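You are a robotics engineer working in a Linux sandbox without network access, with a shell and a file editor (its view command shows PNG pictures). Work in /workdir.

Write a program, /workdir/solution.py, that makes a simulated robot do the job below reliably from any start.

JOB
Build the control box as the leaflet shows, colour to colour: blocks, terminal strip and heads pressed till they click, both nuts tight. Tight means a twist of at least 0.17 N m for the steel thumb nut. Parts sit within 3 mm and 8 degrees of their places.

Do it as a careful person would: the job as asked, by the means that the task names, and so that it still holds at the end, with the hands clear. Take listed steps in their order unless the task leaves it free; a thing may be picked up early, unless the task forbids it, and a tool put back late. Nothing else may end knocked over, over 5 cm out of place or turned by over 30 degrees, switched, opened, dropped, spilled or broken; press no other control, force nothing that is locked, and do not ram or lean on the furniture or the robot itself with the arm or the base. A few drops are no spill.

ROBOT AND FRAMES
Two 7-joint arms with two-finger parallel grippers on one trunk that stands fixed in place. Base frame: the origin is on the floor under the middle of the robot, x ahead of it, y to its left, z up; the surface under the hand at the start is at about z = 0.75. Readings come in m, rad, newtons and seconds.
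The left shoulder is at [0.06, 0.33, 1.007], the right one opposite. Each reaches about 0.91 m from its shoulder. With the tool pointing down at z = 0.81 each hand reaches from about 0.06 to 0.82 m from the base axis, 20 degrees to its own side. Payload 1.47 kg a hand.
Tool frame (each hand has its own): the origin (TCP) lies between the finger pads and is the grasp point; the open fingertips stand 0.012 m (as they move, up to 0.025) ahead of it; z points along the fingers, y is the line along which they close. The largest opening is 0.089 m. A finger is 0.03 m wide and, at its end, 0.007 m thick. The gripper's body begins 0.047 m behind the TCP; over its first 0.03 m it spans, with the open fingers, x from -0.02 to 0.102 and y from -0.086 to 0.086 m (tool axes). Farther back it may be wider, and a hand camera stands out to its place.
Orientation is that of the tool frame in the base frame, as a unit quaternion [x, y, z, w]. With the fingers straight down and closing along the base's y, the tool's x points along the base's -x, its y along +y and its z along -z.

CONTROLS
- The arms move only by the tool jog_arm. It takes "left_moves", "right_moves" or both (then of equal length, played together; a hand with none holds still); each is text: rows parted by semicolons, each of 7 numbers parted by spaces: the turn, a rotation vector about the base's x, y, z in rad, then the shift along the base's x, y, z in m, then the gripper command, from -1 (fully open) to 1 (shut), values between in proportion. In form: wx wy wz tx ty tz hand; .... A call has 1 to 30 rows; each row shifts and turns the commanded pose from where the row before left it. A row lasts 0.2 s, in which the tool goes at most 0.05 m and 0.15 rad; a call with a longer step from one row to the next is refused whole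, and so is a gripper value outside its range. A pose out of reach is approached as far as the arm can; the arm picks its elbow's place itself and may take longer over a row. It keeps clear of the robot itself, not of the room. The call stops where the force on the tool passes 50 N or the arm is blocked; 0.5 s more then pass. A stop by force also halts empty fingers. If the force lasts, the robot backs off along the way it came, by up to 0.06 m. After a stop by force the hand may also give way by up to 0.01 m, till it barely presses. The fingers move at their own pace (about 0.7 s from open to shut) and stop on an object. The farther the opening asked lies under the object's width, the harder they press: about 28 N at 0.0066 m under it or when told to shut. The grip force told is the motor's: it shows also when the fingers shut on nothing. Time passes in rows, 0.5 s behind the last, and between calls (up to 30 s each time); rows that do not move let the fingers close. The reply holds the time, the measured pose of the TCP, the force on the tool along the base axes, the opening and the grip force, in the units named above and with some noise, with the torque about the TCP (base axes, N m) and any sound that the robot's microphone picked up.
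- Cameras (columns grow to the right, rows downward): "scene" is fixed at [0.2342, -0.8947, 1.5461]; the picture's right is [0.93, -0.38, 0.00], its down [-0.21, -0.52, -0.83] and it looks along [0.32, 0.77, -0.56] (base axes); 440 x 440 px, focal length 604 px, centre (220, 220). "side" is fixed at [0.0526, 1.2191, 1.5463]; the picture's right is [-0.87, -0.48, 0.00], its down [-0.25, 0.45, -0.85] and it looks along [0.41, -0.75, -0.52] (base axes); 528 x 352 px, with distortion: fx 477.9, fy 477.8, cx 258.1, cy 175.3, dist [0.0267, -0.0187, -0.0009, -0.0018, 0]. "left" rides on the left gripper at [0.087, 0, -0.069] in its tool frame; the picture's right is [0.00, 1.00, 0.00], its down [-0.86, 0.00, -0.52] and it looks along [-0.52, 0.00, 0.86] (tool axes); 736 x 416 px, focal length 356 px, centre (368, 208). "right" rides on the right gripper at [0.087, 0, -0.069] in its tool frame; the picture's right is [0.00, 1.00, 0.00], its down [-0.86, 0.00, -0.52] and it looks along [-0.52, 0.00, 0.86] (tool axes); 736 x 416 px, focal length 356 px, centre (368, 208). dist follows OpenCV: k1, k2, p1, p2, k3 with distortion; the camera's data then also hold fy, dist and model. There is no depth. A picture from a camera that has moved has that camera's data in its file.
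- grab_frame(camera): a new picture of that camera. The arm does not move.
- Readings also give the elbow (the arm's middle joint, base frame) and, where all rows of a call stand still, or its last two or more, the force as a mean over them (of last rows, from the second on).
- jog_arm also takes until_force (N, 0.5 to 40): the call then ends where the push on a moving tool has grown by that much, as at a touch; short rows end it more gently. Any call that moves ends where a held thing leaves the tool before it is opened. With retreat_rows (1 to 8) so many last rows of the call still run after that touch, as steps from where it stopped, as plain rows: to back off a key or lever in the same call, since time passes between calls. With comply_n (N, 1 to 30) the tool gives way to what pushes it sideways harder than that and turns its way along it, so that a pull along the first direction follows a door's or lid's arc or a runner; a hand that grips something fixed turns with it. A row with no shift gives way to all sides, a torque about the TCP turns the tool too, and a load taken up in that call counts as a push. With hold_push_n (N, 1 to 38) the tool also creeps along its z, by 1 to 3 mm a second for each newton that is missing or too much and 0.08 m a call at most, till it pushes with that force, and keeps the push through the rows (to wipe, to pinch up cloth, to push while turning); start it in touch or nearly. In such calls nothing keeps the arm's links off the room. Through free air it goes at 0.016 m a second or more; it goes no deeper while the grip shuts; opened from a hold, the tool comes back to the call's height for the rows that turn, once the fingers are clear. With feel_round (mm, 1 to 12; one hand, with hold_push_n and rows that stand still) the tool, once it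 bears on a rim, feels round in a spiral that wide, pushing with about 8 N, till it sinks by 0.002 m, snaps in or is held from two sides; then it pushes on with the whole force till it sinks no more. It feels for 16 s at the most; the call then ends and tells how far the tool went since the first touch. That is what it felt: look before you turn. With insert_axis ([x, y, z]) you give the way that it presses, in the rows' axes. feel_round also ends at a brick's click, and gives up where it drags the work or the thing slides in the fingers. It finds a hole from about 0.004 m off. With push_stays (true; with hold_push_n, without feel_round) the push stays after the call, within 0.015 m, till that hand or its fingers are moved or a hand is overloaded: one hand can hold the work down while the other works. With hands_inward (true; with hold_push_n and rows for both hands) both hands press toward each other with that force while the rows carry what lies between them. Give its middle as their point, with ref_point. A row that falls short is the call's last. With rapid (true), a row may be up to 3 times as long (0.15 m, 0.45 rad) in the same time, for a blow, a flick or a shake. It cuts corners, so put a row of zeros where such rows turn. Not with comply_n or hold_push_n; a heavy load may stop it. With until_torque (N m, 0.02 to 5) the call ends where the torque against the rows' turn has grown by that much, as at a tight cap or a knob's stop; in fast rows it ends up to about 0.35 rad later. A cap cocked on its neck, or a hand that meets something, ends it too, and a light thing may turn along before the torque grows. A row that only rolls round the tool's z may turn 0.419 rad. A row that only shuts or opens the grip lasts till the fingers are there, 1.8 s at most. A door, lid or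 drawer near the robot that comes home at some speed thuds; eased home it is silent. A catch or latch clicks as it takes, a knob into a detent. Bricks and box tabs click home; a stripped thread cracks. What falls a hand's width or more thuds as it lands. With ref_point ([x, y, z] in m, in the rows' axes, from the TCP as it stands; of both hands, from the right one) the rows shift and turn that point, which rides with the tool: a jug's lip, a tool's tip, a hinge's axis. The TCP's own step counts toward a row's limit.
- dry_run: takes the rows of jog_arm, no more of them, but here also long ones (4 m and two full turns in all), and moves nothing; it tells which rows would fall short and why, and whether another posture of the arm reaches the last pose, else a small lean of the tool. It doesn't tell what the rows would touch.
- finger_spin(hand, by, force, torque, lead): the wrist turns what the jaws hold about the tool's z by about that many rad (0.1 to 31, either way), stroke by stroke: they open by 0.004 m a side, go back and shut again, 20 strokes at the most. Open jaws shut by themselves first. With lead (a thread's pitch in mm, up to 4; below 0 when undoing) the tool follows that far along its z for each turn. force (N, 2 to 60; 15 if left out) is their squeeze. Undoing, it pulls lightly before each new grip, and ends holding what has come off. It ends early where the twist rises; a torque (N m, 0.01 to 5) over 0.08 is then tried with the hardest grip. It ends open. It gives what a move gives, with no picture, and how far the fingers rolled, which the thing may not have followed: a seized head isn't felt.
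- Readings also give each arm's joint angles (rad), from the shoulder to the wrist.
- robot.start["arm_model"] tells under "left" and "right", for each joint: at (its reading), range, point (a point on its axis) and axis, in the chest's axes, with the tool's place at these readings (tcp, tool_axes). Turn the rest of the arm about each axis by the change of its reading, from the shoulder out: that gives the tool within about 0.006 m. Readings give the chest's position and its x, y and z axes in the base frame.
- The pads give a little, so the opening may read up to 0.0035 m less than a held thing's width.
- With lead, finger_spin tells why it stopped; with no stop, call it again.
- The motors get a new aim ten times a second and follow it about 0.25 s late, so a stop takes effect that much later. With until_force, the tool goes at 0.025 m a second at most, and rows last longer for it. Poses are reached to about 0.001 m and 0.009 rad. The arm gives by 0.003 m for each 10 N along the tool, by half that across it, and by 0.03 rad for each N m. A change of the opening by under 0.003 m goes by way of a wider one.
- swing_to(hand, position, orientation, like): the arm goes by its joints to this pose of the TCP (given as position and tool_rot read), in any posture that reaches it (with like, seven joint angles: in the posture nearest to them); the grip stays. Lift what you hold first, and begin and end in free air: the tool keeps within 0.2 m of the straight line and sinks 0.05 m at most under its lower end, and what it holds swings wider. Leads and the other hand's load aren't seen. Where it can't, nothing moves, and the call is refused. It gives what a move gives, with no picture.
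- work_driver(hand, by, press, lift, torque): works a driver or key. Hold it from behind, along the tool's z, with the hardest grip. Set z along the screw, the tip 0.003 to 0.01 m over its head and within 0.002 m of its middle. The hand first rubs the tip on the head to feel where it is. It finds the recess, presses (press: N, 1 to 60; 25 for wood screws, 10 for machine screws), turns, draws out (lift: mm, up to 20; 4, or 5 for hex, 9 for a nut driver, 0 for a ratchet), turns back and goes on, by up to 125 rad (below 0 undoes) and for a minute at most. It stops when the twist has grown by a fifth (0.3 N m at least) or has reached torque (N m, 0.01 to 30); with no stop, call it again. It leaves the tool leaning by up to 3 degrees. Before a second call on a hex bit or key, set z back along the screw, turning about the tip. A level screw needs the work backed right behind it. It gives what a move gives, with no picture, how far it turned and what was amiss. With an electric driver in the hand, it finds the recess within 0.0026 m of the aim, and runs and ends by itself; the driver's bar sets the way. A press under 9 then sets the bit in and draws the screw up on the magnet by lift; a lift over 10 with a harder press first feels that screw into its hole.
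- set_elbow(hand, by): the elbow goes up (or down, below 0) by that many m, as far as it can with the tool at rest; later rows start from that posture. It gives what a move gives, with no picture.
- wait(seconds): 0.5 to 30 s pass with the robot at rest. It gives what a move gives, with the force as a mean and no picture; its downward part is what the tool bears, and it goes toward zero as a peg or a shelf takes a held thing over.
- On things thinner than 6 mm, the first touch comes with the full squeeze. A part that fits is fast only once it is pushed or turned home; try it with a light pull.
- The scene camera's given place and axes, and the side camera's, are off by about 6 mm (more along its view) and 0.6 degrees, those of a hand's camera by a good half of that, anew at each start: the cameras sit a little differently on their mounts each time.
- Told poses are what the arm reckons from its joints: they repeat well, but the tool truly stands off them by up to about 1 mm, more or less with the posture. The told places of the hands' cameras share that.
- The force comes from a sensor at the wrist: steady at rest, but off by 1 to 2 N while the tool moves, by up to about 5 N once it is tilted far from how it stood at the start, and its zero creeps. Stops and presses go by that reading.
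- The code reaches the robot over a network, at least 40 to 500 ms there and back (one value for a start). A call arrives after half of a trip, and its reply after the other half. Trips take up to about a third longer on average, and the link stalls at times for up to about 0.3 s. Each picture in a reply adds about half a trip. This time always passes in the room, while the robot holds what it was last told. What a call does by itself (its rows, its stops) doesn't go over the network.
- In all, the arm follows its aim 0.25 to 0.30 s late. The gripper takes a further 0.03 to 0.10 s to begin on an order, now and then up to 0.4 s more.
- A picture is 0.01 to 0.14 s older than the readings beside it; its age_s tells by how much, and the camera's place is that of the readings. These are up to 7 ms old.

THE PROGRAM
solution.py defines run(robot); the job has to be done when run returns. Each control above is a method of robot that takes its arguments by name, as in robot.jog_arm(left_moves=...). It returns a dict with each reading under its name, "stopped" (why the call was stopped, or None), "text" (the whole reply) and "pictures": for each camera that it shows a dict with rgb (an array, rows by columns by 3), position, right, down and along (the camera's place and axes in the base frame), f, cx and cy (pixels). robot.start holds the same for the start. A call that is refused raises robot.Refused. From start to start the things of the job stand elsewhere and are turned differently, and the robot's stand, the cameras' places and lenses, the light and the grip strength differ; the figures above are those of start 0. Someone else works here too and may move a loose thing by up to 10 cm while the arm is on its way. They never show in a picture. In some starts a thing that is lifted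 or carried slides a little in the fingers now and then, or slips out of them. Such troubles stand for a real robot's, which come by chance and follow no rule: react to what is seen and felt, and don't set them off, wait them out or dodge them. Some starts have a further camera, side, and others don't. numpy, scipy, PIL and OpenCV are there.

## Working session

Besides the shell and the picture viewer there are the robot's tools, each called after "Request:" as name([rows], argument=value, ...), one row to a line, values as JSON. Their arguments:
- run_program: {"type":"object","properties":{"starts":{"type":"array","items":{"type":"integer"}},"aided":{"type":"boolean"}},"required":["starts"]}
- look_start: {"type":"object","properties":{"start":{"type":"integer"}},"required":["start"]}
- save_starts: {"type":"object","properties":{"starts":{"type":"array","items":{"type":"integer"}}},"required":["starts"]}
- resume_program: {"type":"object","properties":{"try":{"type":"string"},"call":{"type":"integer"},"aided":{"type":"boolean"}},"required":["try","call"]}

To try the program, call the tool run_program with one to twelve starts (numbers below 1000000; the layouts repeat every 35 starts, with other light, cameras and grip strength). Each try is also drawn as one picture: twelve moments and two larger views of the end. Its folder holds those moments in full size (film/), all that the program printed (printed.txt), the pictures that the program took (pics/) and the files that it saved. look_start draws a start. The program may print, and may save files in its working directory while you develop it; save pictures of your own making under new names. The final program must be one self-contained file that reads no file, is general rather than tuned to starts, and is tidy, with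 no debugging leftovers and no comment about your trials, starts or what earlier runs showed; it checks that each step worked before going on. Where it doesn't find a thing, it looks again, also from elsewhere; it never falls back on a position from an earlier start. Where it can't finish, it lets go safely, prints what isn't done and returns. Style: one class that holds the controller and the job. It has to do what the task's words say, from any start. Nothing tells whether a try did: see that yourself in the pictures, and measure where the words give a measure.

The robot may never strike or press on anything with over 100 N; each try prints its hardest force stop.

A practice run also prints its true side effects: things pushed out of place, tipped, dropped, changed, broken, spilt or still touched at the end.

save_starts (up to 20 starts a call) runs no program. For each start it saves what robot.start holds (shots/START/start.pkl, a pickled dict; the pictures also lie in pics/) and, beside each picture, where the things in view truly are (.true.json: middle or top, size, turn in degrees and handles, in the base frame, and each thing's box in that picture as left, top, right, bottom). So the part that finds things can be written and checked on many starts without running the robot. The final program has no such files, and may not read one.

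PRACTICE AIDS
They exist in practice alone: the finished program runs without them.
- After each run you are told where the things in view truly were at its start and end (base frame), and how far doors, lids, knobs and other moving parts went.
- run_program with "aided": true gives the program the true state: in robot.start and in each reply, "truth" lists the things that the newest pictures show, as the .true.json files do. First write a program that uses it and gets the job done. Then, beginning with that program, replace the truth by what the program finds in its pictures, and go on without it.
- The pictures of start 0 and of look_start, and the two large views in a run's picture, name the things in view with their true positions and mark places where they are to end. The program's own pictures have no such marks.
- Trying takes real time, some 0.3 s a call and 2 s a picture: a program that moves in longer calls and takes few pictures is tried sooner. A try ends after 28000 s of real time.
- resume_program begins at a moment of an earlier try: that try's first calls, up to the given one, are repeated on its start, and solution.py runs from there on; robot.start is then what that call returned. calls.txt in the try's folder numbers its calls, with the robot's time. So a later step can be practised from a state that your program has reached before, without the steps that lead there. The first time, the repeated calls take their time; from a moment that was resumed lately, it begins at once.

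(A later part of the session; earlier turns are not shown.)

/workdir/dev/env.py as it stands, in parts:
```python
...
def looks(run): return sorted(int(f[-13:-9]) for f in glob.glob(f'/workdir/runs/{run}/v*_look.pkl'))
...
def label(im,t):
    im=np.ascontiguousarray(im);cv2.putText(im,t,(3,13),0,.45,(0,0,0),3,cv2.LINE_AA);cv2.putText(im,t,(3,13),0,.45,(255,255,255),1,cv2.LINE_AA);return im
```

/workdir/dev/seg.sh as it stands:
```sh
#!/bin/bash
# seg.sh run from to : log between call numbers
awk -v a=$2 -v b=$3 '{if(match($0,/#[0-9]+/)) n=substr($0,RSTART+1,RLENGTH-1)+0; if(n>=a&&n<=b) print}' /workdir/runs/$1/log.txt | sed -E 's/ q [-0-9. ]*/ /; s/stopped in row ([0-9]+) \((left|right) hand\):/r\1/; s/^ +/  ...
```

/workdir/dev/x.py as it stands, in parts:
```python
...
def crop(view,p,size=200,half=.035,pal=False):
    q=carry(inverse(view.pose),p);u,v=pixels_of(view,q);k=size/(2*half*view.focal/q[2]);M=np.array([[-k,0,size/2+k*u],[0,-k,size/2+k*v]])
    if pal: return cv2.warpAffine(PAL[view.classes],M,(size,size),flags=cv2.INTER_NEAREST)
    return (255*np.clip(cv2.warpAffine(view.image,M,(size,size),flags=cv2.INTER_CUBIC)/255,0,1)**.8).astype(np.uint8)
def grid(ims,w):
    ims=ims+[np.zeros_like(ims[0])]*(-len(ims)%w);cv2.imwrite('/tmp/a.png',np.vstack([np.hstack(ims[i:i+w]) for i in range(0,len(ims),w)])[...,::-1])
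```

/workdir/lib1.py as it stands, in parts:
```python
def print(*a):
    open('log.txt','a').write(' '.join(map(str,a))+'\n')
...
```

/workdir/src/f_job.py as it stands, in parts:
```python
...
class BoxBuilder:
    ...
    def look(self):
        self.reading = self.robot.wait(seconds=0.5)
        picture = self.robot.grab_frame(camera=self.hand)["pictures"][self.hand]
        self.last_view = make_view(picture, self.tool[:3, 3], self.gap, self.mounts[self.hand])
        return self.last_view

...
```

```bash
cd /workdir && cat src/b_parts.py src/c_vision.py
```

```text
# ---------------------------------------------------------------- the kit

PITCH, STUD = 52, 97
STATIONS = {RED: -PITCH, GREEN: 0, BLUE: PITCH}
ROUND = 24


def kind_of(name, colour, mesh, grip, ways, entry=0, grip_x=0, grip_top=None, short=0, clicks=False, two_ended=False):
    """A kind of part. It looks the same when turned in so many ways and, if two-ended, upside down.

    grip, grip_top and grip_x bound where the pads go. Coming down, the part first meets the
    box at entry over its seat, and it is let go at short over it. These lengths are in mm.
    """
    corners = mesh.quads.reshape(-1, 3)
    hull = corners[ConvexHull(corners).vertices]
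    cloud = mesh.points[np.unique((mesh.points / (3 * MM)).round(), axis=0, return_index=True)[1]]
    return Record(name=name, colour=colour, mesh=mesh, hull=hull, cloud=cloud, high=hull.max(0), ways=ways,
                  grip=grip * MM, grip_x=grip_x * MM, grip_top=grip_top * MM if grip_top else hull[:, 2].max(),
                  entry=entry * MM, short=short * MM, clicks=clicks, two_ended=two_ended)


def bottom_of(kind, pose):
    return carry(pose, kind.hull)[:, 2].min()


def dome(radius, low, high):
    return [(radius * np.cos(a), low + (high - low) * np.sin(a)) for a in np.linspace(0, np.pi / 2, 6)]


def terminals(x, y, z, colour, pitch, heights):
    """A chamfered block with three screw heads or buttons on top."""
    body = boxed([(0, 0, 0), (x - 2, y - 2, 0), (x, y, 1), (x, y, z - 1), (x - 2, y - 2, z), (0, 0, z)], colour)
    return joined(body, *[tube(0, 2.85, z, z + height, GREY, shift(y=pitch * (index - 1)), 12)
                          for index, height in enumerate(heights)])


BASE = kind_of("base", BLACK, joined(
    fence(240, 58, 3.2, 0, 24, BLACK), brick(235, 53, 0, 8, BLACK), brick(5, 17, 7, 25, ANY, shift(118.4)),
    *[fence(26.4, 34.4, 2.5, 8, 16, colour, shift(x)) for colour, x in STATIONS.items()],
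    fence(20.4, 38.4, 2.5, 8, 16, ORANGE, shift(PITCH / 2)),
    *[turned([(0, 8), (3, 8), (3, 62), (2.2, 63), (0, 63)], STEEL, shift(x), 16) for x in (-STUD, STUD)],
    *[tube(0, 6, 8, 16, BLACK, shift(x), 16) for x in (-STUD, STUD)]),
    grip=7, grip_top=24, ways=1)
COVER = kind_of("cover", YELLOW, joined(
    brick(240, 58, 0, 30, YELLOW), *[tube(8.5, 12, 30, 50, colour, shift(x)) for colour, x in STATIONS.items()]),
    grip=12, grip_top=30, ways=1, entry=12)
BLOCKS = {colour: kind_of(f"{name} block", colour, terminals(20, 28.2, 34.1, colour, 9.2, (0.8, 1.8, 0.8)),
                          grip=19, grip_top=33, ways=2, entry=8, clicks=True)
          for name, colour in (("red", RED), ("green", GREEN), ("blue", BLUE))}
STRIP = kind_of("terminal strip", ORANGE, terminals(14, 32.2, 32, ORANGE, 10.2, (0.8, 0.8, 0.8)),
                grip=19, grip_top=31, ways=2, entry=8, clicks=True)
GLAND = kind_of("cable gland", GREY, seamless(joined(
    brick(3.1, 22.2, 0, 15.5, GREY, shift(-15)), brick(10.1, 22.2, 0, 15.5, GREY, shift(-3.7)),
    brick(4.7, 14, 1.3, 15.5, GREY, shift(-11.1)),
    turned([(0, 1.4), (7.8, 1.4), (7.8, 13), (4.6, 16.2), (0, 16.2)], GREY, shift(z=7.7) @ turn(y=np.pi / 2), 24)),
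    (-14, -6.9, 15), (-8, 6.9, 16)), grip=3, grip_x=7.5, ways=1, entry=17)
NUT = kind_of("thumb nut", GREY,
              turned([(3.2, 0), (6.1, 0), (6.1, 4.3), (11.9, 4.3), (11.9, 15.4), (3.2, 15.4), (3.2, 0)], STEEL),
              grip=4.5, ways=ROUND, entry=9, short=6)
COLLAR = kind_of("collar", BLACK, turned([(13.5, 0), (19.6, 0), (20.1, 0.5), (20.1, 9.5), (13.5, 9.5), (12.8, 8.8),
                                          (12.8, 0.9), (13.5, 0)], BLACK), grip=2.5, ways=ROUND, entry=20, two_ended=True)
PLUNGER = kind_of("plunger", GREY, turned([(0, 0), (6, 0), (7, 1), (7, 39), (6, 40), (0, 40)], GREY, corners=24),
                  grip=27, ways=ROUND, entry=30, short=6, two_ended=True)
LAMP = kind_of("pilot lamp", YELLOW, joined(
    turned([(0, 0), (6, 0), (6.9, 1), (6.9, 25.5), (0, 25.5)], STEEL, corners=24),
    turned([(0, 25.5), (6.9, 25.5)] + dome(6.9, 34, 41), YELLOW, corners=24)),
    grip=26, grip_top=36, ways=ROUND, entry=30, short=7)
HEADS = {colour: kind_of(name, colour, turned([(0, 9), (12.5, 9), (12.5, 0), (15.7, 0)] + profile, colour),
                         grip=grip, grip_top=top, ways=ROUND, entry=9, clicks=True)
         for name, colour, grip, top, profile in (
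             ("mushroom head", RED, 15, 31, [(15.7, 21.6), (19.9, 21.6), (19.8, 30.7), (16.5, 33.2), (0, 34)]),
             ("start head", GREEN, 8, 24, [(15.7, 24), (14.5, 25), (0, 25.3)]),
             ("lamp lens", BLUE, 6, 20, dome(15.7, 19, 33.7)))}

# The leaflet's steps: what goes where, in the frame of the base.
STEPS = [(kind, shift(x * MM, 0, z * MM)) for kind, x, z in (
    [(BLOCKS[colour], x, 8) for colour, x in STATIONS.items()]
    + [(GLAND, 129.5, 7.5), (STRIP, PITCH / 2, 8), (COVER, 0, 24), (NUT, -STUD, 54), (NUT, STUD, 54)]
    + [(COLLAR, x, 54) for x in STATIONS.values()]
    + [(PLUNGER, STATIONS[RED], 44), (PLUNGER, STATIONS[GREEN], 44), (LAMP, STATIONS[BLUE], 44)]
    + [(HEADS[colour], x, 65) for colour, x in STATIONS.items()])]


# ---------------------------------------------------------------- the hand

OPEN = 0.089
CAMERA = shift(0.0868, 0, -0.0694) @ turn(y=-0.5436) @ turn(z=np.pi / 2)


def tip_of(gap):
    """How far the fingertips stand ahead of the TCP; they swing on links of 55 mm."""
    return np.sqrt(0.055 ** 2 - (gap / 2 - 0.009) ** 2) - 0.030


def finger_mesh(gap):
    outline = [(14.9, -38), (14.9, -2.7), (13.9, -0.4), (11.6, 0.6)]
    outline += [(-x, z) for x, z in outline[::-1]]
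    pad = [[(x * k, y, (z + 20) * k - 20) for x, z in outline] for k, y in ((0, 2.15), (1, 2.15), (1, -0.1), (0, -0.1))]
    pieces = []
    for side in (0, np.pi):
        at = turn(z=side) @ shift(0, 0.5034 * gap / MM, tip_of(gap) / MM - 2)
        pieces += [loft(pad, BLACK, at), brick(30.5, 4.9, -40, 0, BLACK, at @ shift(y=4.6)),
                   brick(14.6, 9, -45, -9.3, BLACK, at @ shift(y=9.5)),
                   boxed([(0, 0, -62), (36, 60, -62), (34, 30, -36), (0, 0, -36)], ANY, at @ shift(y=17))]
    return joined(*pieces)


def hand_boxes(gap):
    """Boxes round one half of the hand (y > 0), each as its lowest and highest corner."""
    half, tip = gap / 2 / MM, tip_of(gap) / MM
    return MM * np.array([[(-15, half, tip - 40), (15, half + 7, tip)],
                          [(-8, half, tip - 40), (8, half + 14, tip - 10)],
                          [(-17, half, -47), (17, half + 28, tip - 36)],
                          [(-20, -20, -80), (20, half + 45, tip - 50)],
                          [(-22, -50, -80), (104, 50, -47)],
                          [(-46, -55, -125), (118, 55, -60)],
                          [(-50, -50, -290), (50, 50, -80)]])


# ---------------------------------------------------------------- pictures

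MAT_RGB = np.array([117.0, 150.0, 128.0])

# How well a pixel of each class (column) speaks for a face of each colour (row).
LOOKS_LIKE = np.eye(10)
LOOKS_LIKE[ANY] = 1
LOOKS_LIKE[STEEL, [MAT, BLACK, GREY]] = 0.4, 0.4, 1
LOOKS_LIKE[GREY, [MAT, BLACK]] = 0.3
LOOKS_LIKE[BLACK, [MAT, GREY]] = 0.1, 0.6
LOOKS_LIKE[ORANGE, [RED, YELLOW]] = LOOKS_LIKE[[RED, YELLOW], ORANGE] = 0.3
LOOKS_LIKE[GREEN, MAT] = LOOKS_LIKE[BLUE, GREY] = LOOKS_LIKE[[RED, GREEN, BLUE], BLACK] = 0.2


def pixels_of(view, points):
    """Pixels of points given in the camera's frame."""
    return points[..., :2] / np.maximum(points[..., 2:], 1e-4) * view.focal + view.centre


def rays_of(view, pixels):
    return np.c_[(pixels - view.centre) / view.focal, np.ones(len(pixels))]


def in_picture(view, pixels, margin=0):
    size = np.array(view.image.shape[1::-1])
    return ((pixels >= margin) & (pixels <= size - 1 - margin)).all(-1)


def facing(view, bodies):
    """The faces of (mesh, pose) bodies that the camera may see, in the camera's frame."""
    back = inverse(view.pose)
    quads = np.concatenate([carry(back @ pose, mesh.quads) for mesh, pose in bodies])
    normals = np.concatenate([mesh.normals @ (back @ pose)[:3, :3].T for mesh, pose in bodies])
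    colours = np.concatenate([mesh.colours for mesh, _ in bodies])
    owners = np.concatenate([np.full(len(mesh.colours), i) for i, (mesh, _) in enumerate(bodies)])
    offsets = (normals * quads[:, 0]).sum(1)
    keep = (offsets < 0) & (quads[:, :, 2].min(1) > 0.005)
    return Record(corners=pixels_of(view, quads[keep]), normals=normals[keep], offsets=offsets[keep],
                  colours=colours[keep], owners=owners[keep])


def cast(view, faces, pixels):
    """Depth, colour, body number and index of the nearest face at each pixel."""
    depth, nearest = np.full(len(pixels), np.inf), np.full(len(pixels), -1)
    low, high = faces.corners.min(1), faces.corners.max(1)
    near = np.flatnonzero(((high >= pixels.min(0, initial=np.inf)) & (low <= pixels.max(0, initial=0))).all(1))
    u, v = pixels[:, :1], pixels[:, 1:]
    ray, face = np.nonzero((u >= low[near, 0]) & (u <= high[near, 0]) & (v >= low[near, 1]) & (v <= high[near, 1]))
    face = near[face]
    a = faces.corners[face] - pixels[ray, None]
    b = np.roll(a, -1, axis=1)
    inside = (a[..., 0] * b[..., 1] - a[..., 1] * b[..., 0] <= 1e-9).all(1)
    ray, face = ray[inside], face[inside]
    hit = faces.offsets[face] / np.minimum((faces.normals[face] * rays_of(view, pixels[ray])).sum(1), -1e-9)
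    order = np.argsort(-hit)
    order = order[carry(view.pose, rays_of(view, pixels[ray[order]]) * hit[order, None])[:, 2] > MAT_TOP - 1e-5]
    depth[ray[order]], nearest[ray[order]] = hit[order], face[order]
    return depth, np.r_[faces.colours, ANY][nearest], np.r_[faces.owners, -1][nearest], nearest


def make_view(picture, position, gap, mount):
    """A hand camera's picture, balanced on the bench mat's colour, with a colour class for each pixel."""
    tool = shift(*position)
    axes = np.c_[picture["right"], picture["down"], picture["along"]]
    tool[:3, :3] = Rotation.from_matrix(axes @ CAMERA[:3, :3].T).as_matrix()
    raw = np.asarray(picture["rgb"], np.float32)
    coarse = cv2.GaussianBlur(raw, (0, 0), 2.0)[::4, ::4].reshape(-1, 3) + 1
    red, blue = np.log(coarse[:, [0, 2]] / coarse[:, 1:2]).T
    mat = (red < -0.13) & (red > -0.5) & (blue < 0.0) & (blue > -0.4) & (coarse[:, 1] > 50)
    gain = MAT_RGB / np.median(coarse[mat], axis=0) if mat.sum() > 100 else np.ones(3)
    image = raw * gain.astype(np.float32)
    return Record(tool=tool, pose=tool @ mount, fingers=(finger_mesh(gap), tool), focal=picture["f"], credit=0,
                  centre=np.array([picture["cx"], picture["cy"]]) - 0.5,
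                  image=cv2.GaussianBlur(image, (0, 0), 0.6), classes=classify(cv2.GaussianBlur(image, (0, 0), 0.8)))


def lenient(view):
    """The view with some credit for edges of any colour, as shade and gloss change a part's own."""
    return Record(**{**vars(view), "credit": 0.3})


def classify(image):
    hue, saturation, value = np.moveaxis(cv2.cvtColor(image, cv2.COLOR_RGB2HSV), 2, 0)
    vivid = saturation * value / (value + 12)
    greenish = (image[..., 1] - 0.6 * image[..., 0] - 0.4 * image[..., 2]) / (value + 5)
    classes = np.where(greenish > 0.105, MAT, GREY).astype(np.uint8)
    classes[value < np.where(classes == MAT, 58, 80)] = BLACK
    for colour, low, high, least in ((RED, -40, 15.5, 0.33), (ORANGE, 15.5, 33, 0.4), (YELLOW, 33, 70, 0.4),
                                     (GREEN, 75, 165, 0.36), (BLUE, 195, 250, 0.3)):
        classes[((hue - low) % 360 < high - low) & (vivid > least)] = colour
    return classes


def visible_edges(view, bodies, most=500):
    """The first body's edge points that the camera sees, with the colours expected on both sides."""
    mesh, pose = bodies[0]
    local = inverse(view.pose) @ pose
    above_mat = carry(inverse(pose), np.maximum(carry(pose, mesh.points), [-np.inf, -np.inf, MAT_TOP]))
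    points = carry(local, above_mat)
    sides = mesh.sides @ local[:3, :3].T
    front = (sides * points[:, None]).sum(2) < 0
    outline = front[:, 0] != front[:, 1]
    crease = front.all(1) & ((sides[:, 0] * sides[:, 1]).sum(1) < 0.3)
    pixels = pixels_of(view, points)
    index = np.flatnonzero((outline | crease) & in_picture(view, pixels, 4) & (points[:, 2] > 0.02))
    index = index[::len(index) // (2 * most) + 1]
    pixels, points = pixels[index], points[index]
    along = unit(pixels_of(view, points + mesh.tangents[index] @ local[:3, :3].T * 1e-4) - pixels)
    across = along[:, ::-1] * [1, -1]
    outward = pixels_of(view, points + sides[index].sum(1) * 1e-4) - pixels
    across[(across * outward).sum(1) < 0] *= -1
    probes = np.concatenate([pixels + across * d for d in (-0.001, -1.5, 0.4, 2.5)])
    depth, colour, owner, _ = (a.reshape(4, -1) for a in cast(view, facing(view, bodies), probes))
    keep = (depth[0] > points[:, 2] - 0.7 * MM) & (owner[1] == 0)
    keep &= (owner[3] == 0) | (depth[3] > points[:, 2] - 3 * MM)
    keep &= (colour[1] != ANY) & (colour[2] == colour[3]) & (colour[0] == colour[1])
    return Record(points=above_mat[index[keep]], pixels=pixels[keep], across=across[keep],
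                  inner=colour[1, keep], outer=colour[3, keep])


def match_edges(view, bodies, reach):
    """Looks across each visible edge, up to reach pixels each way, for the edge in the picture."""
    edges = visible_edges(view, bodies)
    count = len(edges.points)
    if not count:
        return Record(**vars(edges), found=edges.pixels, weight=np.zeros(0), border=np.zeros(0, bool))
    steps = np.arange(-reach - 3, reach + 3.1, 0.5)
    lines = (edges.pixels[:, None] + edges.across[:, None] * steps[:, None]).astype(np.float32)
    along = (edges.across[:, None, ::-1] * [1, -1]).astype(np.float32)
    profile = sum(cv2.remap(view.image, lines + along * d, None, cv2.INTER_CUBIC, borderMode=cv2.BORDER_REPLICATE)
                  for d in (-1, 0, 1)) / 3
    classes = cv2.remap(view.classes, lines, None, cv2.INTER_NEAREST, borderMode=cv2.BORDER_REPLICATE)
    slope = np.linalg.norm(np.gradient(profile, 0.5, axis=1), axis=2)
    like = ndimage.uniform_filter1d(LOOKS_LIKE[edges.inner[:, None], classes], 3, axis=1)
    same = ndimage.uniform_filter1d((edges.inner[:, None] == classes) * 1.0, 3, axis=1)
    border = edges.inner != edges.outer
    beyond = np.where(border[:, None], 1 - np.roll(same, -5, axis=1), np.roll(like, -3, axis=1))
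    fitting = np.maximum(np.roll(like, 3, axis=1) * beyond, view.credit)
    peak = (slope >= np.roll(slope, 1, axis=1)) & (slope > np.roll(slope, -1, axis=1)) & (abs(steps) <= reach)
    clear = np.clip((slope - 2.0) / 6.0, 0, 1) * fitting * peak
    best = np.argmax(clear * slope ** 0.7 * np.exp(-0.7 * (steps / reach) ** 2), axis=1).clip(1, len(steps) - 2)
    row = np.arange(count)
    before, top, after = (slope[row, best + d] for d in (-1, 0, 1))
    offset = steps[best] + 0.25 * np.clip((after - before) / np.maximum(2 * top - before - after, 1e-6), -1, 1)
    return Record(**vars(edges), found=edges.pixels + edges.across * offset[:, None],
                  weight=clear[row, best] * np.where(border, 1.0, 0.4), border=border)


def edge_errors(view, pose, edges):
    """Pixel errors of matched edges, the edge points and the errors' gradients, in the camera's frame."""
    points = carry(inverse(view.pose) @ pose, edges.points)
    errors = ((pixels_of(view, points) - edges.found) * edges.across).sum(1)
    gradient = np.c_[edges.across, -(edges.across * points[:, :2]).sum(1) / points[:, 2]]
    return errors, points, gradient * view.focal / points[:, 2:]
```

```bash
cd /workdir && export OMP_NUM_THREADS=1 OPENBLAS_NUM_THREADS=1; cat > /tmp/c.py <<'E'
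exec(open('/workdir/dev/x.py').read())
ims=[]
for run,ns,p in (('029_start47',(677,681,685,690),(0.641,0.003,.755)),('029_start49',(585,),(0.633,0.137,.77))):
    if len(ns)==1: ns=[k for k in looks(run) if k>=ns[0]][:4]
    for n in ns:
        b,view,v=look(run,n)
        T=[t for t in v['truth'] if t['name']=='button collar'];print(run,n,[(t['centre'],t['tilt']) for t in T])
        ims.append(label(crop(view,np.array(p),300,.07),str(n)))
    for n in ns:
        b,view,v=look(run,n);ims.append(crop(view,np.array(p),300,.07,True))
grid(ims,4)
E
python /tmp/c.py
```

```text
029_start47 677 [([0.588, 0.037, 0.809], 0), ([0.758, 0.003, 0.755], 0), ([0.596, -0.04, 0.829], 0)]
029_start47 681 [([0.588, 0.037, 0.809], 0), ([0.758, 0.003, 0.755], 0), ([0.596, -0.04, 0.829], 0)]
029_start47 685 [([0.588, 0.037, 0.809], 0), ([0.758, 0.003, 0.755], 0), ([0.596, -0.04, 0.829], 0)]
029_start47 690 [([0.588, 0.037, 0.809], 0), ([0.758, 0.003, 0.755], 0), ([0.596, -0.04, 0.829], 0)]
029_start49 588 [([0.582, 0.145, 0.821], 42), ([0.563, 0.208, 0.809], 0), ([0.749, 0.034, 0.755], 0)]
029_start49 592 [([0.582, 0.145, 0.821], 42), ([0.563, 0.208, 0.809], 0), ([0.749, 0.034, 0.755], 0)]
029_start49 596 [([0.582, 0.145, 0.821], 42), ([0.563, 0.208, 0.809], 0), ([0.749, 0.034, 0.755], 0)]
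029_start49 600 [([0.582, 0.145, 0.821], 42), ([0.563, 0.208, 0.809], 0), ([0.749, 0.034, 0.755], 0)]
```

View /tmp/a.png

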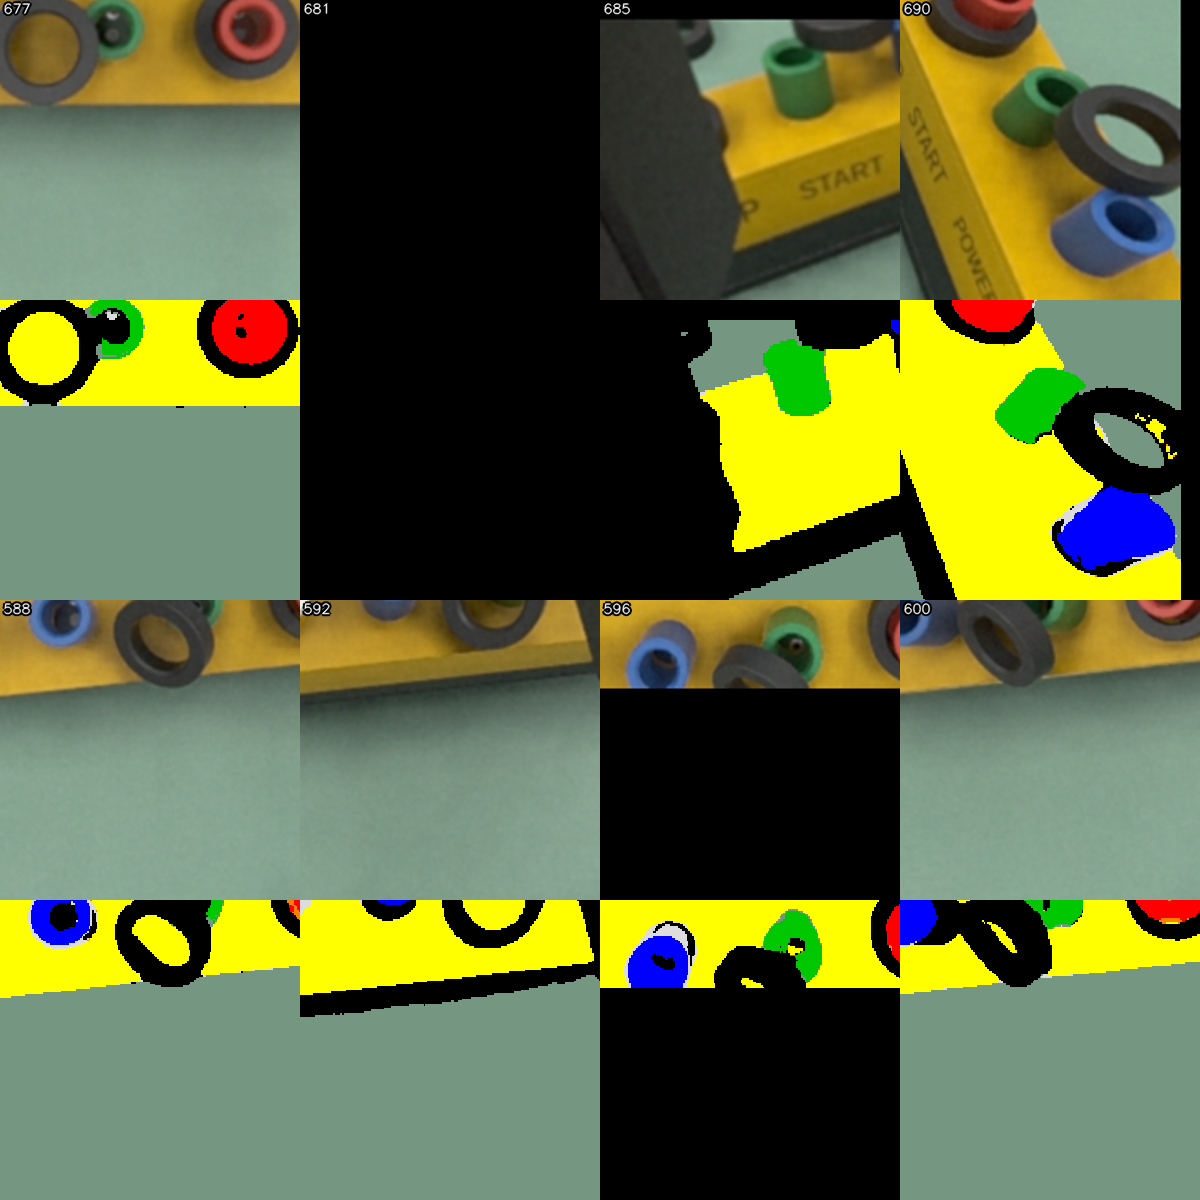

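```bash
cd /workdir && python dev/sum.py 029_start53 029_start63 029_start65 | sed -E 's/ERR \[[^]]*\] tilt/T/g; s/SEARCH \* exam/S/g' | cut -c1-2200; cat dev/ed.py
```

```text
029_start53 block@56l. block@80l * INJECT green block 
   !! #90 in insert the green block slipped out of the fingers
     S block 0.75 t90 T 90 block@90l PUT S block 0.78 t90 T 90 block@122l/.5 PUT S block 0.83 t0 T 0 block@155r. block@196l. gland@220l. strip@244l * INJECT terminal strip 
   !! #254 in insert the terminal strip slipped out of the fingers
     S strip 0.85 t0 T 0 strip@254l. cover@292l. nut@317l. nut@422l. colla@530l. colla@552r * INJECT collar 
   !! #564 in insert the collar slipped out of the fingers
     S collar 0.85 t0 T 0 colla@564r. colla@605r * INJECT collar 
   !! #615 in insert the collar slipped out of the fingers
     S collar 0.84 t0 T 0 colla@615r. plung@654r. plung@676r. lamp@700r. head@722r. head@745r. lens@770r. END t 2035.1 cpu 134.988769159
029_start63 block@56r * INJECT red block 
   !! #69 in insert the red block slipped out of the fingers
     S block 0.87 t68 T 67 block@69r/.7 
   !! #94 in pick the fingers did not get hold of the red block
     S block 0.87 t68 T 68 block@94r/.7 
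   !! #118 in pick the fingers did not get hold of the red block
     S block 0.86 t69 T 69 block@118r !! S block 0.85 t69 T 69 block@145r !! S block 0.86 t70 T 69 block@170r !! S block 0.85 t70 T 70 block@195r !! S block 0.87 t70 T 70 block@220r !! S block 0.86 t70 T 70 block@245r !! S block 0.86 t70 T 70 block@270l/.7 PUT S block 0.83 t0 T 0 block@303l. block@342l. block@364r 
   !! #377 in insert the blue block slipped out of the fingers
     SEARCH 
   !! #378 in search stopped in row 1 (right hand): the held thing left the tool; the commanded pose is now the measured one
     S block 0.87 t90 T 90 block@378r/.9 PUT S block 0.84 t0 T 0 block@409r. strip@450l PUT gland@466l * INJECT cable gland 
   !! #476 in insert the cable gland slipped out of the fingers
     S gland 0.73 t90 T 90 gland@476l/.0 PUT S gland 0.73 t180 T 180 gland@507l/.0 PUT S gland 0.71 t90 T 90 gland@540l PUT S gland 0.00 * exam gland 0.74 t90 T 90 gland@571l PUT S gland 0.71 t90 T 90 gland@615l PUT * grip gland [1.5 0.1 0. ] t90 T 90 S gland 0.76 t90 T 90 gland@646l PUT S gland 0.73 t90 T 90 gland@679l PUT * grip gland [1.5 0. 0. ] t90 T 90 S gland 0.74 t90 T 90 gland@710l PUT S gland 0.00 * exam gland 0.73 t90 T 90 gland@741l PUT S gland 0.74 t90 T 90 gland@787l PUT S gland 0.76 t90 T 90 gland@818l/.5 PUT * grip gland [ 1.1 0. -2.2] t1 T 180 S gland 0.69 t180 T 180 gland@850l/.0 PUT S gland 0.74 t90 T 90 gland@881l/.5 PUT * grip gland [ 1. 0.1 -2.8] t2 T 180 S gland 0.78 t180 T 180 gland@913l/.5 
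   !! #939 in pick the fingers did not get hold of the cable gland
     S gland 0.74 t180 T 180 gland@939l/.5 PUT S gland 0.76 t90 T 90 gland@971l/.0 PUT S gland 0.74 t0 T 0 gland@1003l. strip@1041l * INJECT terminal strip 
   !! #1054 in insert the terminal strip slipped out of the fingers
     S strip 0.87 t28 T 28 strip@1054l/.4 PUT S strip 0.84 t0 T 0 strip@1085l. cover@1123l. nut@1144r * INJECT thumb nut 
   !! #1156 in insert the thumb nut slipped out of the fingers
     S mb nut 0.82 t0 T 0 nut@1156r. nut@1264l * INJECT thumb nut 
   !! #1276 in insert the thumb nut slipped out of the fingers
     S mb nut 0.00 * exam mb nut 0.75 t89 T 90 nut@1276l/.5 PUT S mb nut 0.66 t180 T 180 nut@1325r/.0 PUT S mb nut 0.67 t180 T 180 nut@1360r/.0 PUT S mb nut 0.71 t90 T 90 nut@1390r/.0 S mb nut 0.73 t90 T 90 nut@1432r/.0 PUT S mb nut 0.77 t0 T 0 nut@1447r. colla@1557r. colla@1581r. colla@1605r * INJECT collar 
   !! #1615 in insert the collar slipped out of the fingers
     S collar 0.74 t0 T 180 colla@1615r. plung@1654r. plung@1676r. lamp@1698r * INJECT pilot lamp 
   !! #1708 in insert the pilot lamp slipped out of the fingers
     S t lamp 0.73 t90 T 90 lamp@1708l PUT S t lamp 0.72 t90 T 90 lamp@1741l/.0 PUT * grip lamp [-0.6 -0.1 -1.4] t7 T 1 S t lamp 0.68 t0 T 0 lamp@1772l. head@1811r. head@1836r. lens@1861r. END t 4696.4 cpu 963.674357575
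029_start65 block@56r. block@78l * INJECT green block 
   !! #90 in insert the green block slipped out of the fingers
     S block 0.82 t90 T 90 block@90l PUT S block 0.79 t90 T 90 block@121r/.5 PUT S block 0.83 t0 T 0 block@157l. block@199l. gland@223l. strip@245l. cover@266l. nut@288l. nut@394r * INJECT thumb nut 
   !! #407 in insert the thumb nut slipped out of the fingers
     S mb nut 0.75 t90 T 90 nut@407r/.0 PUT S mb nut 0.79 t0 T 0 nut@438r. colla@548r. colla@570r * INJECT collar 
   !! #580 in insert the collar slipped out of the fingers
     SEARCH colla@587r * INJECT collar 
   !! #600 in insert the collar slipped out of the fingers
     SEARCH plung@607r * INJECT plunger 
   !! #617 in insert the plunger slipped out of the fingers
     S lunger 0.87 t90 T 90 plung@617r. plung@656r/.2 PUT S lunger 0.87 t90 T 90 plung@670r/.5 PUT S lunger 0.81 t0 T 0 plung@702r. lamp@743r. head@764r. head@786r 
   !! #794 in insert the start head slipped out of the fingers
     S t head 0.71 t0 head@794r. lens@834r. END t 1928.5 cpu 217.619808272
import re
class F:
    def __init__(s,n): s.p='/workdir/'+n; s.s=open(s.p).read()
    def __enter__(s): return s
    def __exit__(s,t,*a):
        if t is None: open(s.p,'w').write(s.s)
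    def rep(s,a,b,n=1):
        assert s.s.count(a)>=1 and (n==0 or s.s.count(a)==n),(s.s.count(a),a); s.s=s.s.replace(a,b)
    def span(s,name):
        m=re.search(r'^( {0,4})def %s\('%name,s.s,re.M); assert m,name
        e=re.compile(r'\n+(?= {0,%d}\S)|\n*\Z'%len(m[1])).search(s.s,m.end()); return m.start(),e.start(),e.end()
    def fn(s,name,new):
        a,b,c=s.span(name); s.s=s.s[:a]+(new.strip('\n')+s.s[b:] if new else s.s[c:])
    def before(s,name,new):
        a,b,c=s.span(name); s.s=s.s[:a]+new.strip('\n')+('\n\n' if s.s[a]==' ' else '\n\n\n')+s.s[a:]
```

```bash
cd /workdir && cat src/e_room.py; sed -n 1,60p src/a_geom.py
```

```text
# ---------------------------------------------------------------- the bench

CELL = 0.005
CELLS = np.dstack(np.meshgrid(np.arange(0.1, 1.25, CELL), np.arange(-0.9, 0.9, CELL), MAT_TOP, indexing="ij"))
ZONES = (CELLS[..., 0] // 0.14 * 100 + CELLS[..., 1] // 0.14 + 50).astype(int)
LEAFLET_HALF, LEAFLET_DEPTH, LEAFLET_HEIGHT, LEAFLET_SLOPE = 0.21, 0.195, 0.267, 1.9
CLUTTER_HEIGHT = 0.135


def distance_from(kind, pose):
    """For each cell of the bench, how far it is from a part."""
    points, radius = spine(kind, pose)
    return np.linalg.norm(CELLS[:, :, None, :2] - points, axis=3).min(2) - radius


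def mat_cells(views, things):
    """The cells where there is nothing but the mat and parts of the kit."""
    mat = np.any([distance_from(thing.kind, thing.pose) < 0.012 for thing in things], axis=0)
    for view in views:
        pixels = pixels_of(view, carry(inverse(view.pose), CELLS)).astype(np.float32)
        seen = cv2.morphologyEx((view.classes == MAT).astype(np.uint8), cv2.MORPH_OPEN, np.ones((7, 7)))
        mat |= cv2.remap(seen, pixels, None, cv2.INTER_NEAREST) > 0
    regions = ndimage.label(ndimage.binary_closing(ndimage.binary_opening(mat, np.ones((3, 3))), np.ones((6, 6))))[0]
    return regions == np.argmax(np.bincount(regions.ravel())[1:]) + 1


def find_leaflet(mat):
    """The middle of the leaflet's foot: the mat ends along it, and goes on beside it."""
    span = np.arange(-50, 51) * CELL
    x, y = np.meshgrid(span, span, indexing="ij")
    found = []
    for yaw in np.radians(np.arange(-30, 30.1, 1.5)):
        back, side = x * np.cos(yaw) + y * np.sin(yaw), abs(y * np.cos(yaw) - x * np.sin(yaw))
        inside = (back >= 0) & (back < 0.1) & (side < LEAFLET_HALF)
        around = (abs(back) < 0.03) & (side < LEAFLET_HALF + 0.03) & ~inside
        score = cv2.filter2D(mat.astype(np.float32), -1, around * np.where(back >= 0, 3.0, 1.0) - 3.0 * inside)
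        found.append((score.max(), shift(*CELLS.reshape(-1, 3)[score.argmax()]) @ turn(z=yaw)))
    return max(found, key=lambda item: item[0])[1]


def furniture_cloud(mat):
    """Points on the leaflet's stand, and on whatever else stands where the mat ends at the back."""
    back, side, _ = np.moveaxis(carry(inverse(find_leaflet(mat)), CELLS), 2, 0)
    height = CLUTTER_HEIGHT * (~mat & (np.cumsum(mat, axis=0) > 20))
    height[(back > -0.04) & (abs(side) < LEAFLET_HALF + 0.04)] = 0
    stand = (back > -CELL) & (back < LEAFLET_DEPTH) & (abs(side) < LEAFLET_HALF + CELL)
    height[stand] = np.minimum((back[stand] + CELL) * LEAFLET_SLOPE, LEAFLET_HEIGHT)
    lowest, sparse = ndimage.minimum_filter(height, 3), (np.indices(height.shape) % 3 == 0)
    layers = [CELLS[(height >= z) & (lowest < z - 0.012) & sparse.any(0)] + UP * z for z in np.arange(0.015, 0.27, 0.015)]
    return np.concatenate(layers + [(CELLS + UP * height[..., None])[(height > 0) & sparse.all(0)]])


# ---------------------------------------------------------------- the arms

SHOULDERS = {"left": np.array([0.06, 0.33, 1.007]), "right": np.array([0.06, -0.33, 1.007])}
SIDES = {"left": 1, "right": -1}
ARM, TOOL_LENGTH, WRIST_OFFSET = 0.649, 0.247, 0.076
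LEANS = (0, 0.25, -0.25, 0.45, -0.52, 0.62, 0.78, 0.92, 1.05)


def tool_at(position, yaw, lean=0.0):
    """A tool pose with the camera toward yaw; leaning brings the camera over the tool."""
    return shift(*position) @ turn(z=yaw) @ turn(y=-lean) @ turn(x=np.pi)


def lean_of(tool):
    return np.pi - tilt(tool)


def resembles(tool, other):
    """Whether two tool poses put the pads at about the same place and in the same way."""
    return apart(tool, other) < 0.012 and abs(tool[:3, 1] @ other[:3, 1]) > 0.95 and tool[:3, 2] @ other[:3, 2] > 0.9


def bearing(hand, point):
    return np.arctan2(point[1] - SHOULDERS[hand][1], point[0] - SHOULDERS[hand][0])


def camera_yaw(hand, tool):
    """The camera's side of the tool, counted so that the wrist never winds past its stop."""
    outward = bearing(hand, carry(tool, -UP * TOOL_LENGTH))
    return outward + wrap(heading(tool) + np.pi - outward)


def wrist_of(hand, tool):
    flange = carry(tool, -UP * TOOL_LENGTH)
    inward = SHOULDERS[hand] - flange
    return flange + WRIST_OFFSET * unit(inward - tool[:3, 2] * (inward @ tool[:3, 2]))


def reach_left(hand, tool):
    return ARM - np.linalg.norm(wrist_of(hand, tool) - SHOULDERS[hand])


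def within_reach(hand, offset=(0, 0)):
    """The cells of the bench at which, or at that offset from which, a hand works at ease."""
    distance = np.linalg.norm(CELLS[..., :2] + offset - SHOULDERS[hand][:2], axis=2)
    return (distance > 0.26) & (distance < 0.665)


def drawn_in(hand, tool, by):
    """The tool pose, nearer to the shoulder by that much, but no nearer than is comfortable."""
    outward = (tool[:3, 3] - SHOULDERS[hand]) * [1, 1, 0]
    return shift(*-unit(outward) * np.clip(by, 0, max(np.linalg.norm(outward) - 0.42, 0))) @ tool


def cost_of(plan):
    return plan.cost


def effort(hand, tool):
    """How awkward a tool pose is for the arm; endless where it is out of reach."""
    flange = carry(tool, -UP * TOOL_LENGTH)
    spare = reach_left(hand, tool)
    wound = abs(camera_yaw(hand, tool) - bearing(hand, flange))
    if spare < 0.001 or wound > 2.7 or np.linalg.norm((flange - SHOULDERS[hand])[:2]) < 0.19:
        return np.inf
    return 0.05 * wound ** 2 + 1.5 * lean_of(tool) + 0.8 * max(0, 1 - spare / 0.025)


def between(hand, a, b):
    """Tool poses that lead from a to b, one for each row."""
    yaws = camera_yaw(hand, a), camera_yaw(hand, b)
    start = turn(z=-yaws[0]) @ a
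    lean = step_between(start, turn(z=-yaws[1]) @ b)[:3]
    way = b[:3, 3] - a[:3, 3]
    rows = int(max(np.hypot(yaws[1] - yaws[0], np.linalg.norm(lean)) / 0.125, np.linalg.norm(way) / 0.035)) + 1
    poses = []
    for part in np.arange(1, rows + 1) / rows:
        poses.append(turn(z=yaws[0] + part * (yaws[1] - yaws[0])) @ turn(*lean * part) @ start)
        poses[-1][:3, 3] = a[:3, 3] + way * part
    return poses


def clearances(hand, tool, gap, points):
    """How far each point is from the hand and the wrist; below zero it is inside."""
    boxes = hand_boxes(gap)
    local = carry(inverse(tool), points)
    local[:, 1] = abs(local[:, 1])
    outside = np.maximum(boxes[:, None, 0] - local, local - boxes[:, None, 1])
    distance = np.linalg.norm(outside.clip(0), axis=2) + outside.max(2).clip(None, 0)
    return np.minimum(distance.min(0), np.linalg.norm(points - wrist_of(hand, tool), axis=1) - 0.065)


def underside(tool, gap):
    """The height of the lowest point of each of the hand's boxes."""
    boxes, rise = hand_boxes(gap), tool[2, :3] * [1, -np.sign(tool[2, 1]), 1]
    return tool[2, 3] + (boxes * rise).min(1).sum(1)


def squared(kind, grip):
    """A part's pose in the tool's frame once the pads have pressed it square and to the middle."""
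    across, middle = np.array([0.0, 1.0, 0.0]), UP * kind.high[2] / 2
    pose = shift(*carry(grip, middle) * (1 - across))
    if kind.ways == ROUND and abs(grip[1, 2]) < 0.75:
        axis = unit(grip[:3, 2] * (1 - across))
        pose[:3, :3] = np.c_[np.cross(across, axis), across, axis]
    else:
        face = grip[:3, abs(grip[1, :3]).argmax()]
        pivot = unit(np.cross(face, across) * face[1])
        pose[:3, :3] = (turn(*pivot * np.arccos(min(abs(face[1]), 1))) @ grip)[:3, :3]
    return pose @ shift(*-middle)


def grasps_of(thing, awkward=False):
    """Ways to take a part from above or at a lean; awkward ones are askew, shallow or at the pads' edge."""
    kind, pose = thing.kind, thing.pose
    upright = tilt(pose) < 0.4
    if kind.ways == ROUND and abs(pose[2, 2]) > (0.9 if awkward else 0.98):
        yaws = [(yaw, 0) for yaw in np.arange(ROUND) * 2 * np.pi / ROUND]
    else:
        if kind.ways == ROUND:
            axes = [np.cross(UP, pose[:3, 2]), pose[:3, 2]][:1 + awkward]
        else:
            axes = pose[:3, 2 - kind.ways if upright and not awkward else 0:3].T
        yaws = [(np.arctan2(axis[1], axis[0]) + side * np.pi / 2 + skew, 4 * abs(skew) + 4 * abs(axis[2]))
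                for axis in axes if abs(axis[2]) < 0.72 for side in (-1, 1) for skew in (0, 0.3, -0.3)[:1 + 2 * awkward]]
    corners = carry(pose, kind.hull)
    if upright:
        low, high = carry(pose, [(kind.grip_x, 0, kind.grip), (kind.grip_x, 0, kind.grip_top)])
        middle, low, high = (low + high) / 2, low[2], high[2]
    else:
        middle = carry(pose, UP * min((kind.grip + kind.grip_top) / 2, 0.65 * kind.high[2]))
        low, high = max(corners[:, 2].min() + 2.5 * MM, middle[2] - 10 * MM), corners[:, 2].max()
    holds = [(low, 0, 0)]
    if awkward:
        shallow = max(low, high - 8 * MM if kind.ways != ROUND or abs(pose[2, 2]) > 0.9 else middle[2] - 3 * MM)
        holds = [(depth, aside * MM, 0.1 * abs(aside) + (depth > low)) for depth in {low, shallow} for aside in (0, 10, -10)]
    pad = MM * np.mgrid[-15:16:2, 0:1, -30:1:2].reshape(3, -1).T
    for (yaw, askew), lean, (depth, aside, off) in product(yaws, LEANS, holds):
        tool = tool_at((0, 0, 0), yaw, lean)
        width = np.ptp(kind.hull @ squared(kind, inverse(tool) @ pose)[1, :3])
        face = carry(tool, pad + UP * tip_of(min(width, OPEN)))
        bottom = face[:, 2].min()
        touching = face[face[:, 2] - bottom <= high - depth].mean(0) + aside * tool[:3, 0]
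        tool = shift(*(middle - touching)[:2], depth - bottom) @ tool
        span = 2 * abs((corners - middle) @ tool[:3, 1]).max()
        if span < OPEN - 0.01:
            yield Record(tool=tool, grip=squared(kind, inverse(tool) @ pose), width=width, span=span, cost=askew + off)
"""Builds the push-button control box of the leaflet with two arms and their hand cameras.

Every part is a small mesh. Parts are found by colour, and their poses are measured by
fitting the meshes' edges to the hand cameras' pictures: on the table, in the fingers and
on the box. Poses are 4 x 4 matrices in metres; the meshes are written down in millimetres.
"""
from itertools import product
from types import SimpleNamespace as Record

import cv2
import numpy as np
from scipy import ndimage
from scipy.spatial import ConvexHull
from scipy.spatial.transform import Rotation

MM = 0.001
TABLE = 0.75
MAT_TOP = TABLE + 3 * MM
HANDS = ("left", "right")
UP = np.array([0.0, 0.0, 1.0])


# ---------------------------------------------------------------- poses

def wrap(angle):
    return (angle + np.pi) % (2 * np.pi) - np.pi


def unit(v):
    return v / np.maximum(np.linalg.norm(v, axis=-1, keepdims=True), 1e-12)


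def shift(x=0.0, y=0.0, z=0.0):
    pose = np.eye(4)
    pose[:3, 3] = x, y, z
    return pose


def turn(x=0.0, y=0.0, z=0.0):
    pose = np.eye(4)
    pose[:3, :3] = cv2.Rodrigues(np.array([x, y, z], float))[0]
    return pose


def inverse(pose):
    back = np.eye(4)
    back[:3, :3] = pose[:3, :3].T
    back[:3, 3] = -pose[:3, 3] @ pose[:3, :3]
    return back


def carry(pose, points):
    return np.asarray(points) @ pose[:3, :3].T + pose[:3, 3]


def heading(pose):
    """Direction of the pose's x axis on the table, taken from its level y axis."""
    return np.arctan2(-pose[0, 1], pose[1, 1])
```

```bash
cd /workdir && grep -E "pick cable|^== cable" runs/029_start63/log.txt | cut -c1-150; dev/seg.sh 029_start63 558 575 200 | cut -c1-200
```

```text
== cable gland x130  #450 t 1122 cpu 296
== cable gland x130  #466 t 1163 cpu 299
  pick cable gland left (0.4613 0.1984 0.7499 y-3.2 t0.0) cost 1.24 lean 0.00 open 36 w 22 -> 
== cable gland x130  #476 t 1182 cpu 299
  pick cable gland left (0.4672 0.1701 0.7649 y7.3 t90.0) cost 4.31 lean 1.05 open 36 w 22 -> 
== cable gland x130  #507 t 1267 cpu 324
  pick cable gland left (0.5000 0.2260 0.7632 y63.1 t180.0) cost 8.05 lean 1.05 open 36 w 22 -> 
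== cable gland x130  #540 t 1360 cpu 348
  pick cable gland left (0.5105 0.2300 0.7651 y29.0 t90.0) cost 5.18 lean 0.00 open 36 w 22 -> 
== cable gland x130  #571 t 1441 cpu 367
  pick cable gland left (0.5200 0.2274 0.7650 y-1.8 t90.0) cost 5.16 lean 0.00 open 36 w 22 -> 
== cable gland x130  #615 t 1564 cpu 398
  pick cable gland left (0.5302 0.2247 0.7650 y-3.0 t90.0) cost 5.16 lean 0.00 open 36 w 22 -> 
== cable gland x130  #646 t 1647 cpu 419
  pick cable gland left (0.5242 0.2231 0.7652 y-179.6 t90.0) cost 5.16 lean 0.00 open 36 w 22 -> 
== cable gland x130  #679 t 1733 cpu 438
  pick cable gland left (0.5343 0.2243 0.7650 y-1.1 t90.0) cost 5.16 lean 0.00 open 36 w 22 -> 
== cable gland x130  #710 t 1818 cpu 462
  pick cable gland left (0.5399 0.2253 0.7652 y-0.7 t90.0) cost 5.16 lean 0.00 open 36 w 22 -> 
== cable gland x130  #741 t 1904 cpu 485
  pick cable gland left (0.5497 0.2283 0.7647 y-0.3 t90.0) cost 5.16 lean 0.00 open 36 w 22 -> 
== cable gland x130  #787 t 2025 cpu 512
  pick cable gland left (0.5595 0.2348 0.7651 y-1.5 t90.0) cost 5.16 lean 0.00 open 36 w 22 -> 
== cable gland x130  #818 t 2108 cpu 533
  pick cable gland left (0.5546 0.2350 0.7650 y-179.7 t90.0) cost 5.10 lean 0.52 open 36 w 22 -> 
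== cable gland x130  #850 t 2194 cpu 553
  pick cable gland left (0.5544 0.2382 0.7634 y20.8 t180.0) cost 8.21 lean 1.05 open 36 w 22 -> 
== cable gland x130  #881 t 2282 cpu 576
  pick cable gland left (0.5502 0.2404 0.7649 y178.5 t90.0) cost 5.09 lean 0.52 open 36 w 22 -> 
== cable gland x130  #913 t 2367 cpu 594
  pick cable gland left (0.5474 0.2375 0.7634 y7.0 t180.0) cost 8.35 lean 0.52 open 36 w 22 -> 
== cable gland x130  #939 t 2447 cpu 622
  pick cable gland left (0.6030 0.3197 0.7637 y-10.3 t180.0) cost 8.42 lean 0.52 open 36 w 22 -> 
== cable gland x130  #971 t 2539 cpu 648
  pick cable gland left (0.5961 0.3133 0.7654 y60.2 t90.0) cost 4.60 lean 1.05 open 36 w 22 -> 
== cable gland x130  #1003 t 2628 cpu 667
  pick cable gland left (0.5958 0.3114 0.7489 y-179.7 t0.0) cost 1.08 lean 0.00 open 36 w 22 -> 
 #558  l [0.4755, 0.2755, 0.9353] F [-1.0, -0.3, -0.6] gap 0.0888 
 #559  l [0.5027, 0.2257, 0.8404] F [-0.9, 0.0, -0.6] gap 0.0365 
 #561 look 
 ~ locate cable gland sup 0.79 n 65 (0.5102 0.2297 0.7651 y29.7 t90.0) d [-0. -0. 11. -0.3 -0.3 0. ] ERR [ 0.5 -0.2 -0.9] tilt 90
 #562  l 5 [0.5019, 0.2246, 0.8073] F [-0.7, 0.1, -0.6] gap 0.0365 
 #563  l 5 [0.502, 0.225, 0.7806] F [-0.8, -0.1, -0.7] gap 0.0365 
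 #564  l [0.5017, 0.2252, 0.7803] F [-0.8, -0.2, -0.6] gap 0.0219 
 put_down
 #565  l [0.5082, 0.2299, 0.8602] F [-0.9, 0.0, -0.8] gap 0.0219 
 #567 look held ERR [ 1. 0.1 -1. ] tilt 90
 ~ fit cable gland sup 0.85 n 43 (0.5162 0.2298 0.8450 y0.4 t89.7) d [-0.5 2.4 -0.1 -1.5 -0.1 0. ] ERR [ 2.5 0.2 -1. ] tilt 90
 * grip gland [1.5 0.1 0. ] t90 ERR [ 2.5 0.2 -1. ] tilt 90
 #568  l [0.5099, 0.2305, 0.8601] F [-1.0, 0.1, -0.6] gap 0.0219 
 #569  l 4 [0.5098, 0.2306, 0.7874] F [-0.7, 0.0, -0.6] gap 0.0219 
 #570  l 2.5 [0.5097, 0.2293, 0.7805] F [-0.8, -0.1, -0.6] gap 0.0219 r9 TOUCH 
 #571  l [0.5097, 0.2295, 0.7805] F [-1.1, 0.2, -0.7] gap 0.0289 
== cable gland x130 #571 cpu 367
 search cable gland(0.5178 0.2293 0.7666 y-0.0 t90.1)
 #572  l [0.5095, 0.23, 0.93] F [-1.2, -0.2, -0.7] gap 0.0289 
 #573  l [0.4802, 0.2296, 0.9696] F [-0.8, 0.2, -0.7] gap 0.0883 
 #575 look 
 ~ found_seated cable gland sup 0.11 n 97 (0.5741 0.1445 0.7588 y90.1 t0.4) d [ 6.7 -2.1 -0.6 -0.1 -0.1 1.3] ERR [-62.2 83.4 0.5] tilt 90
```

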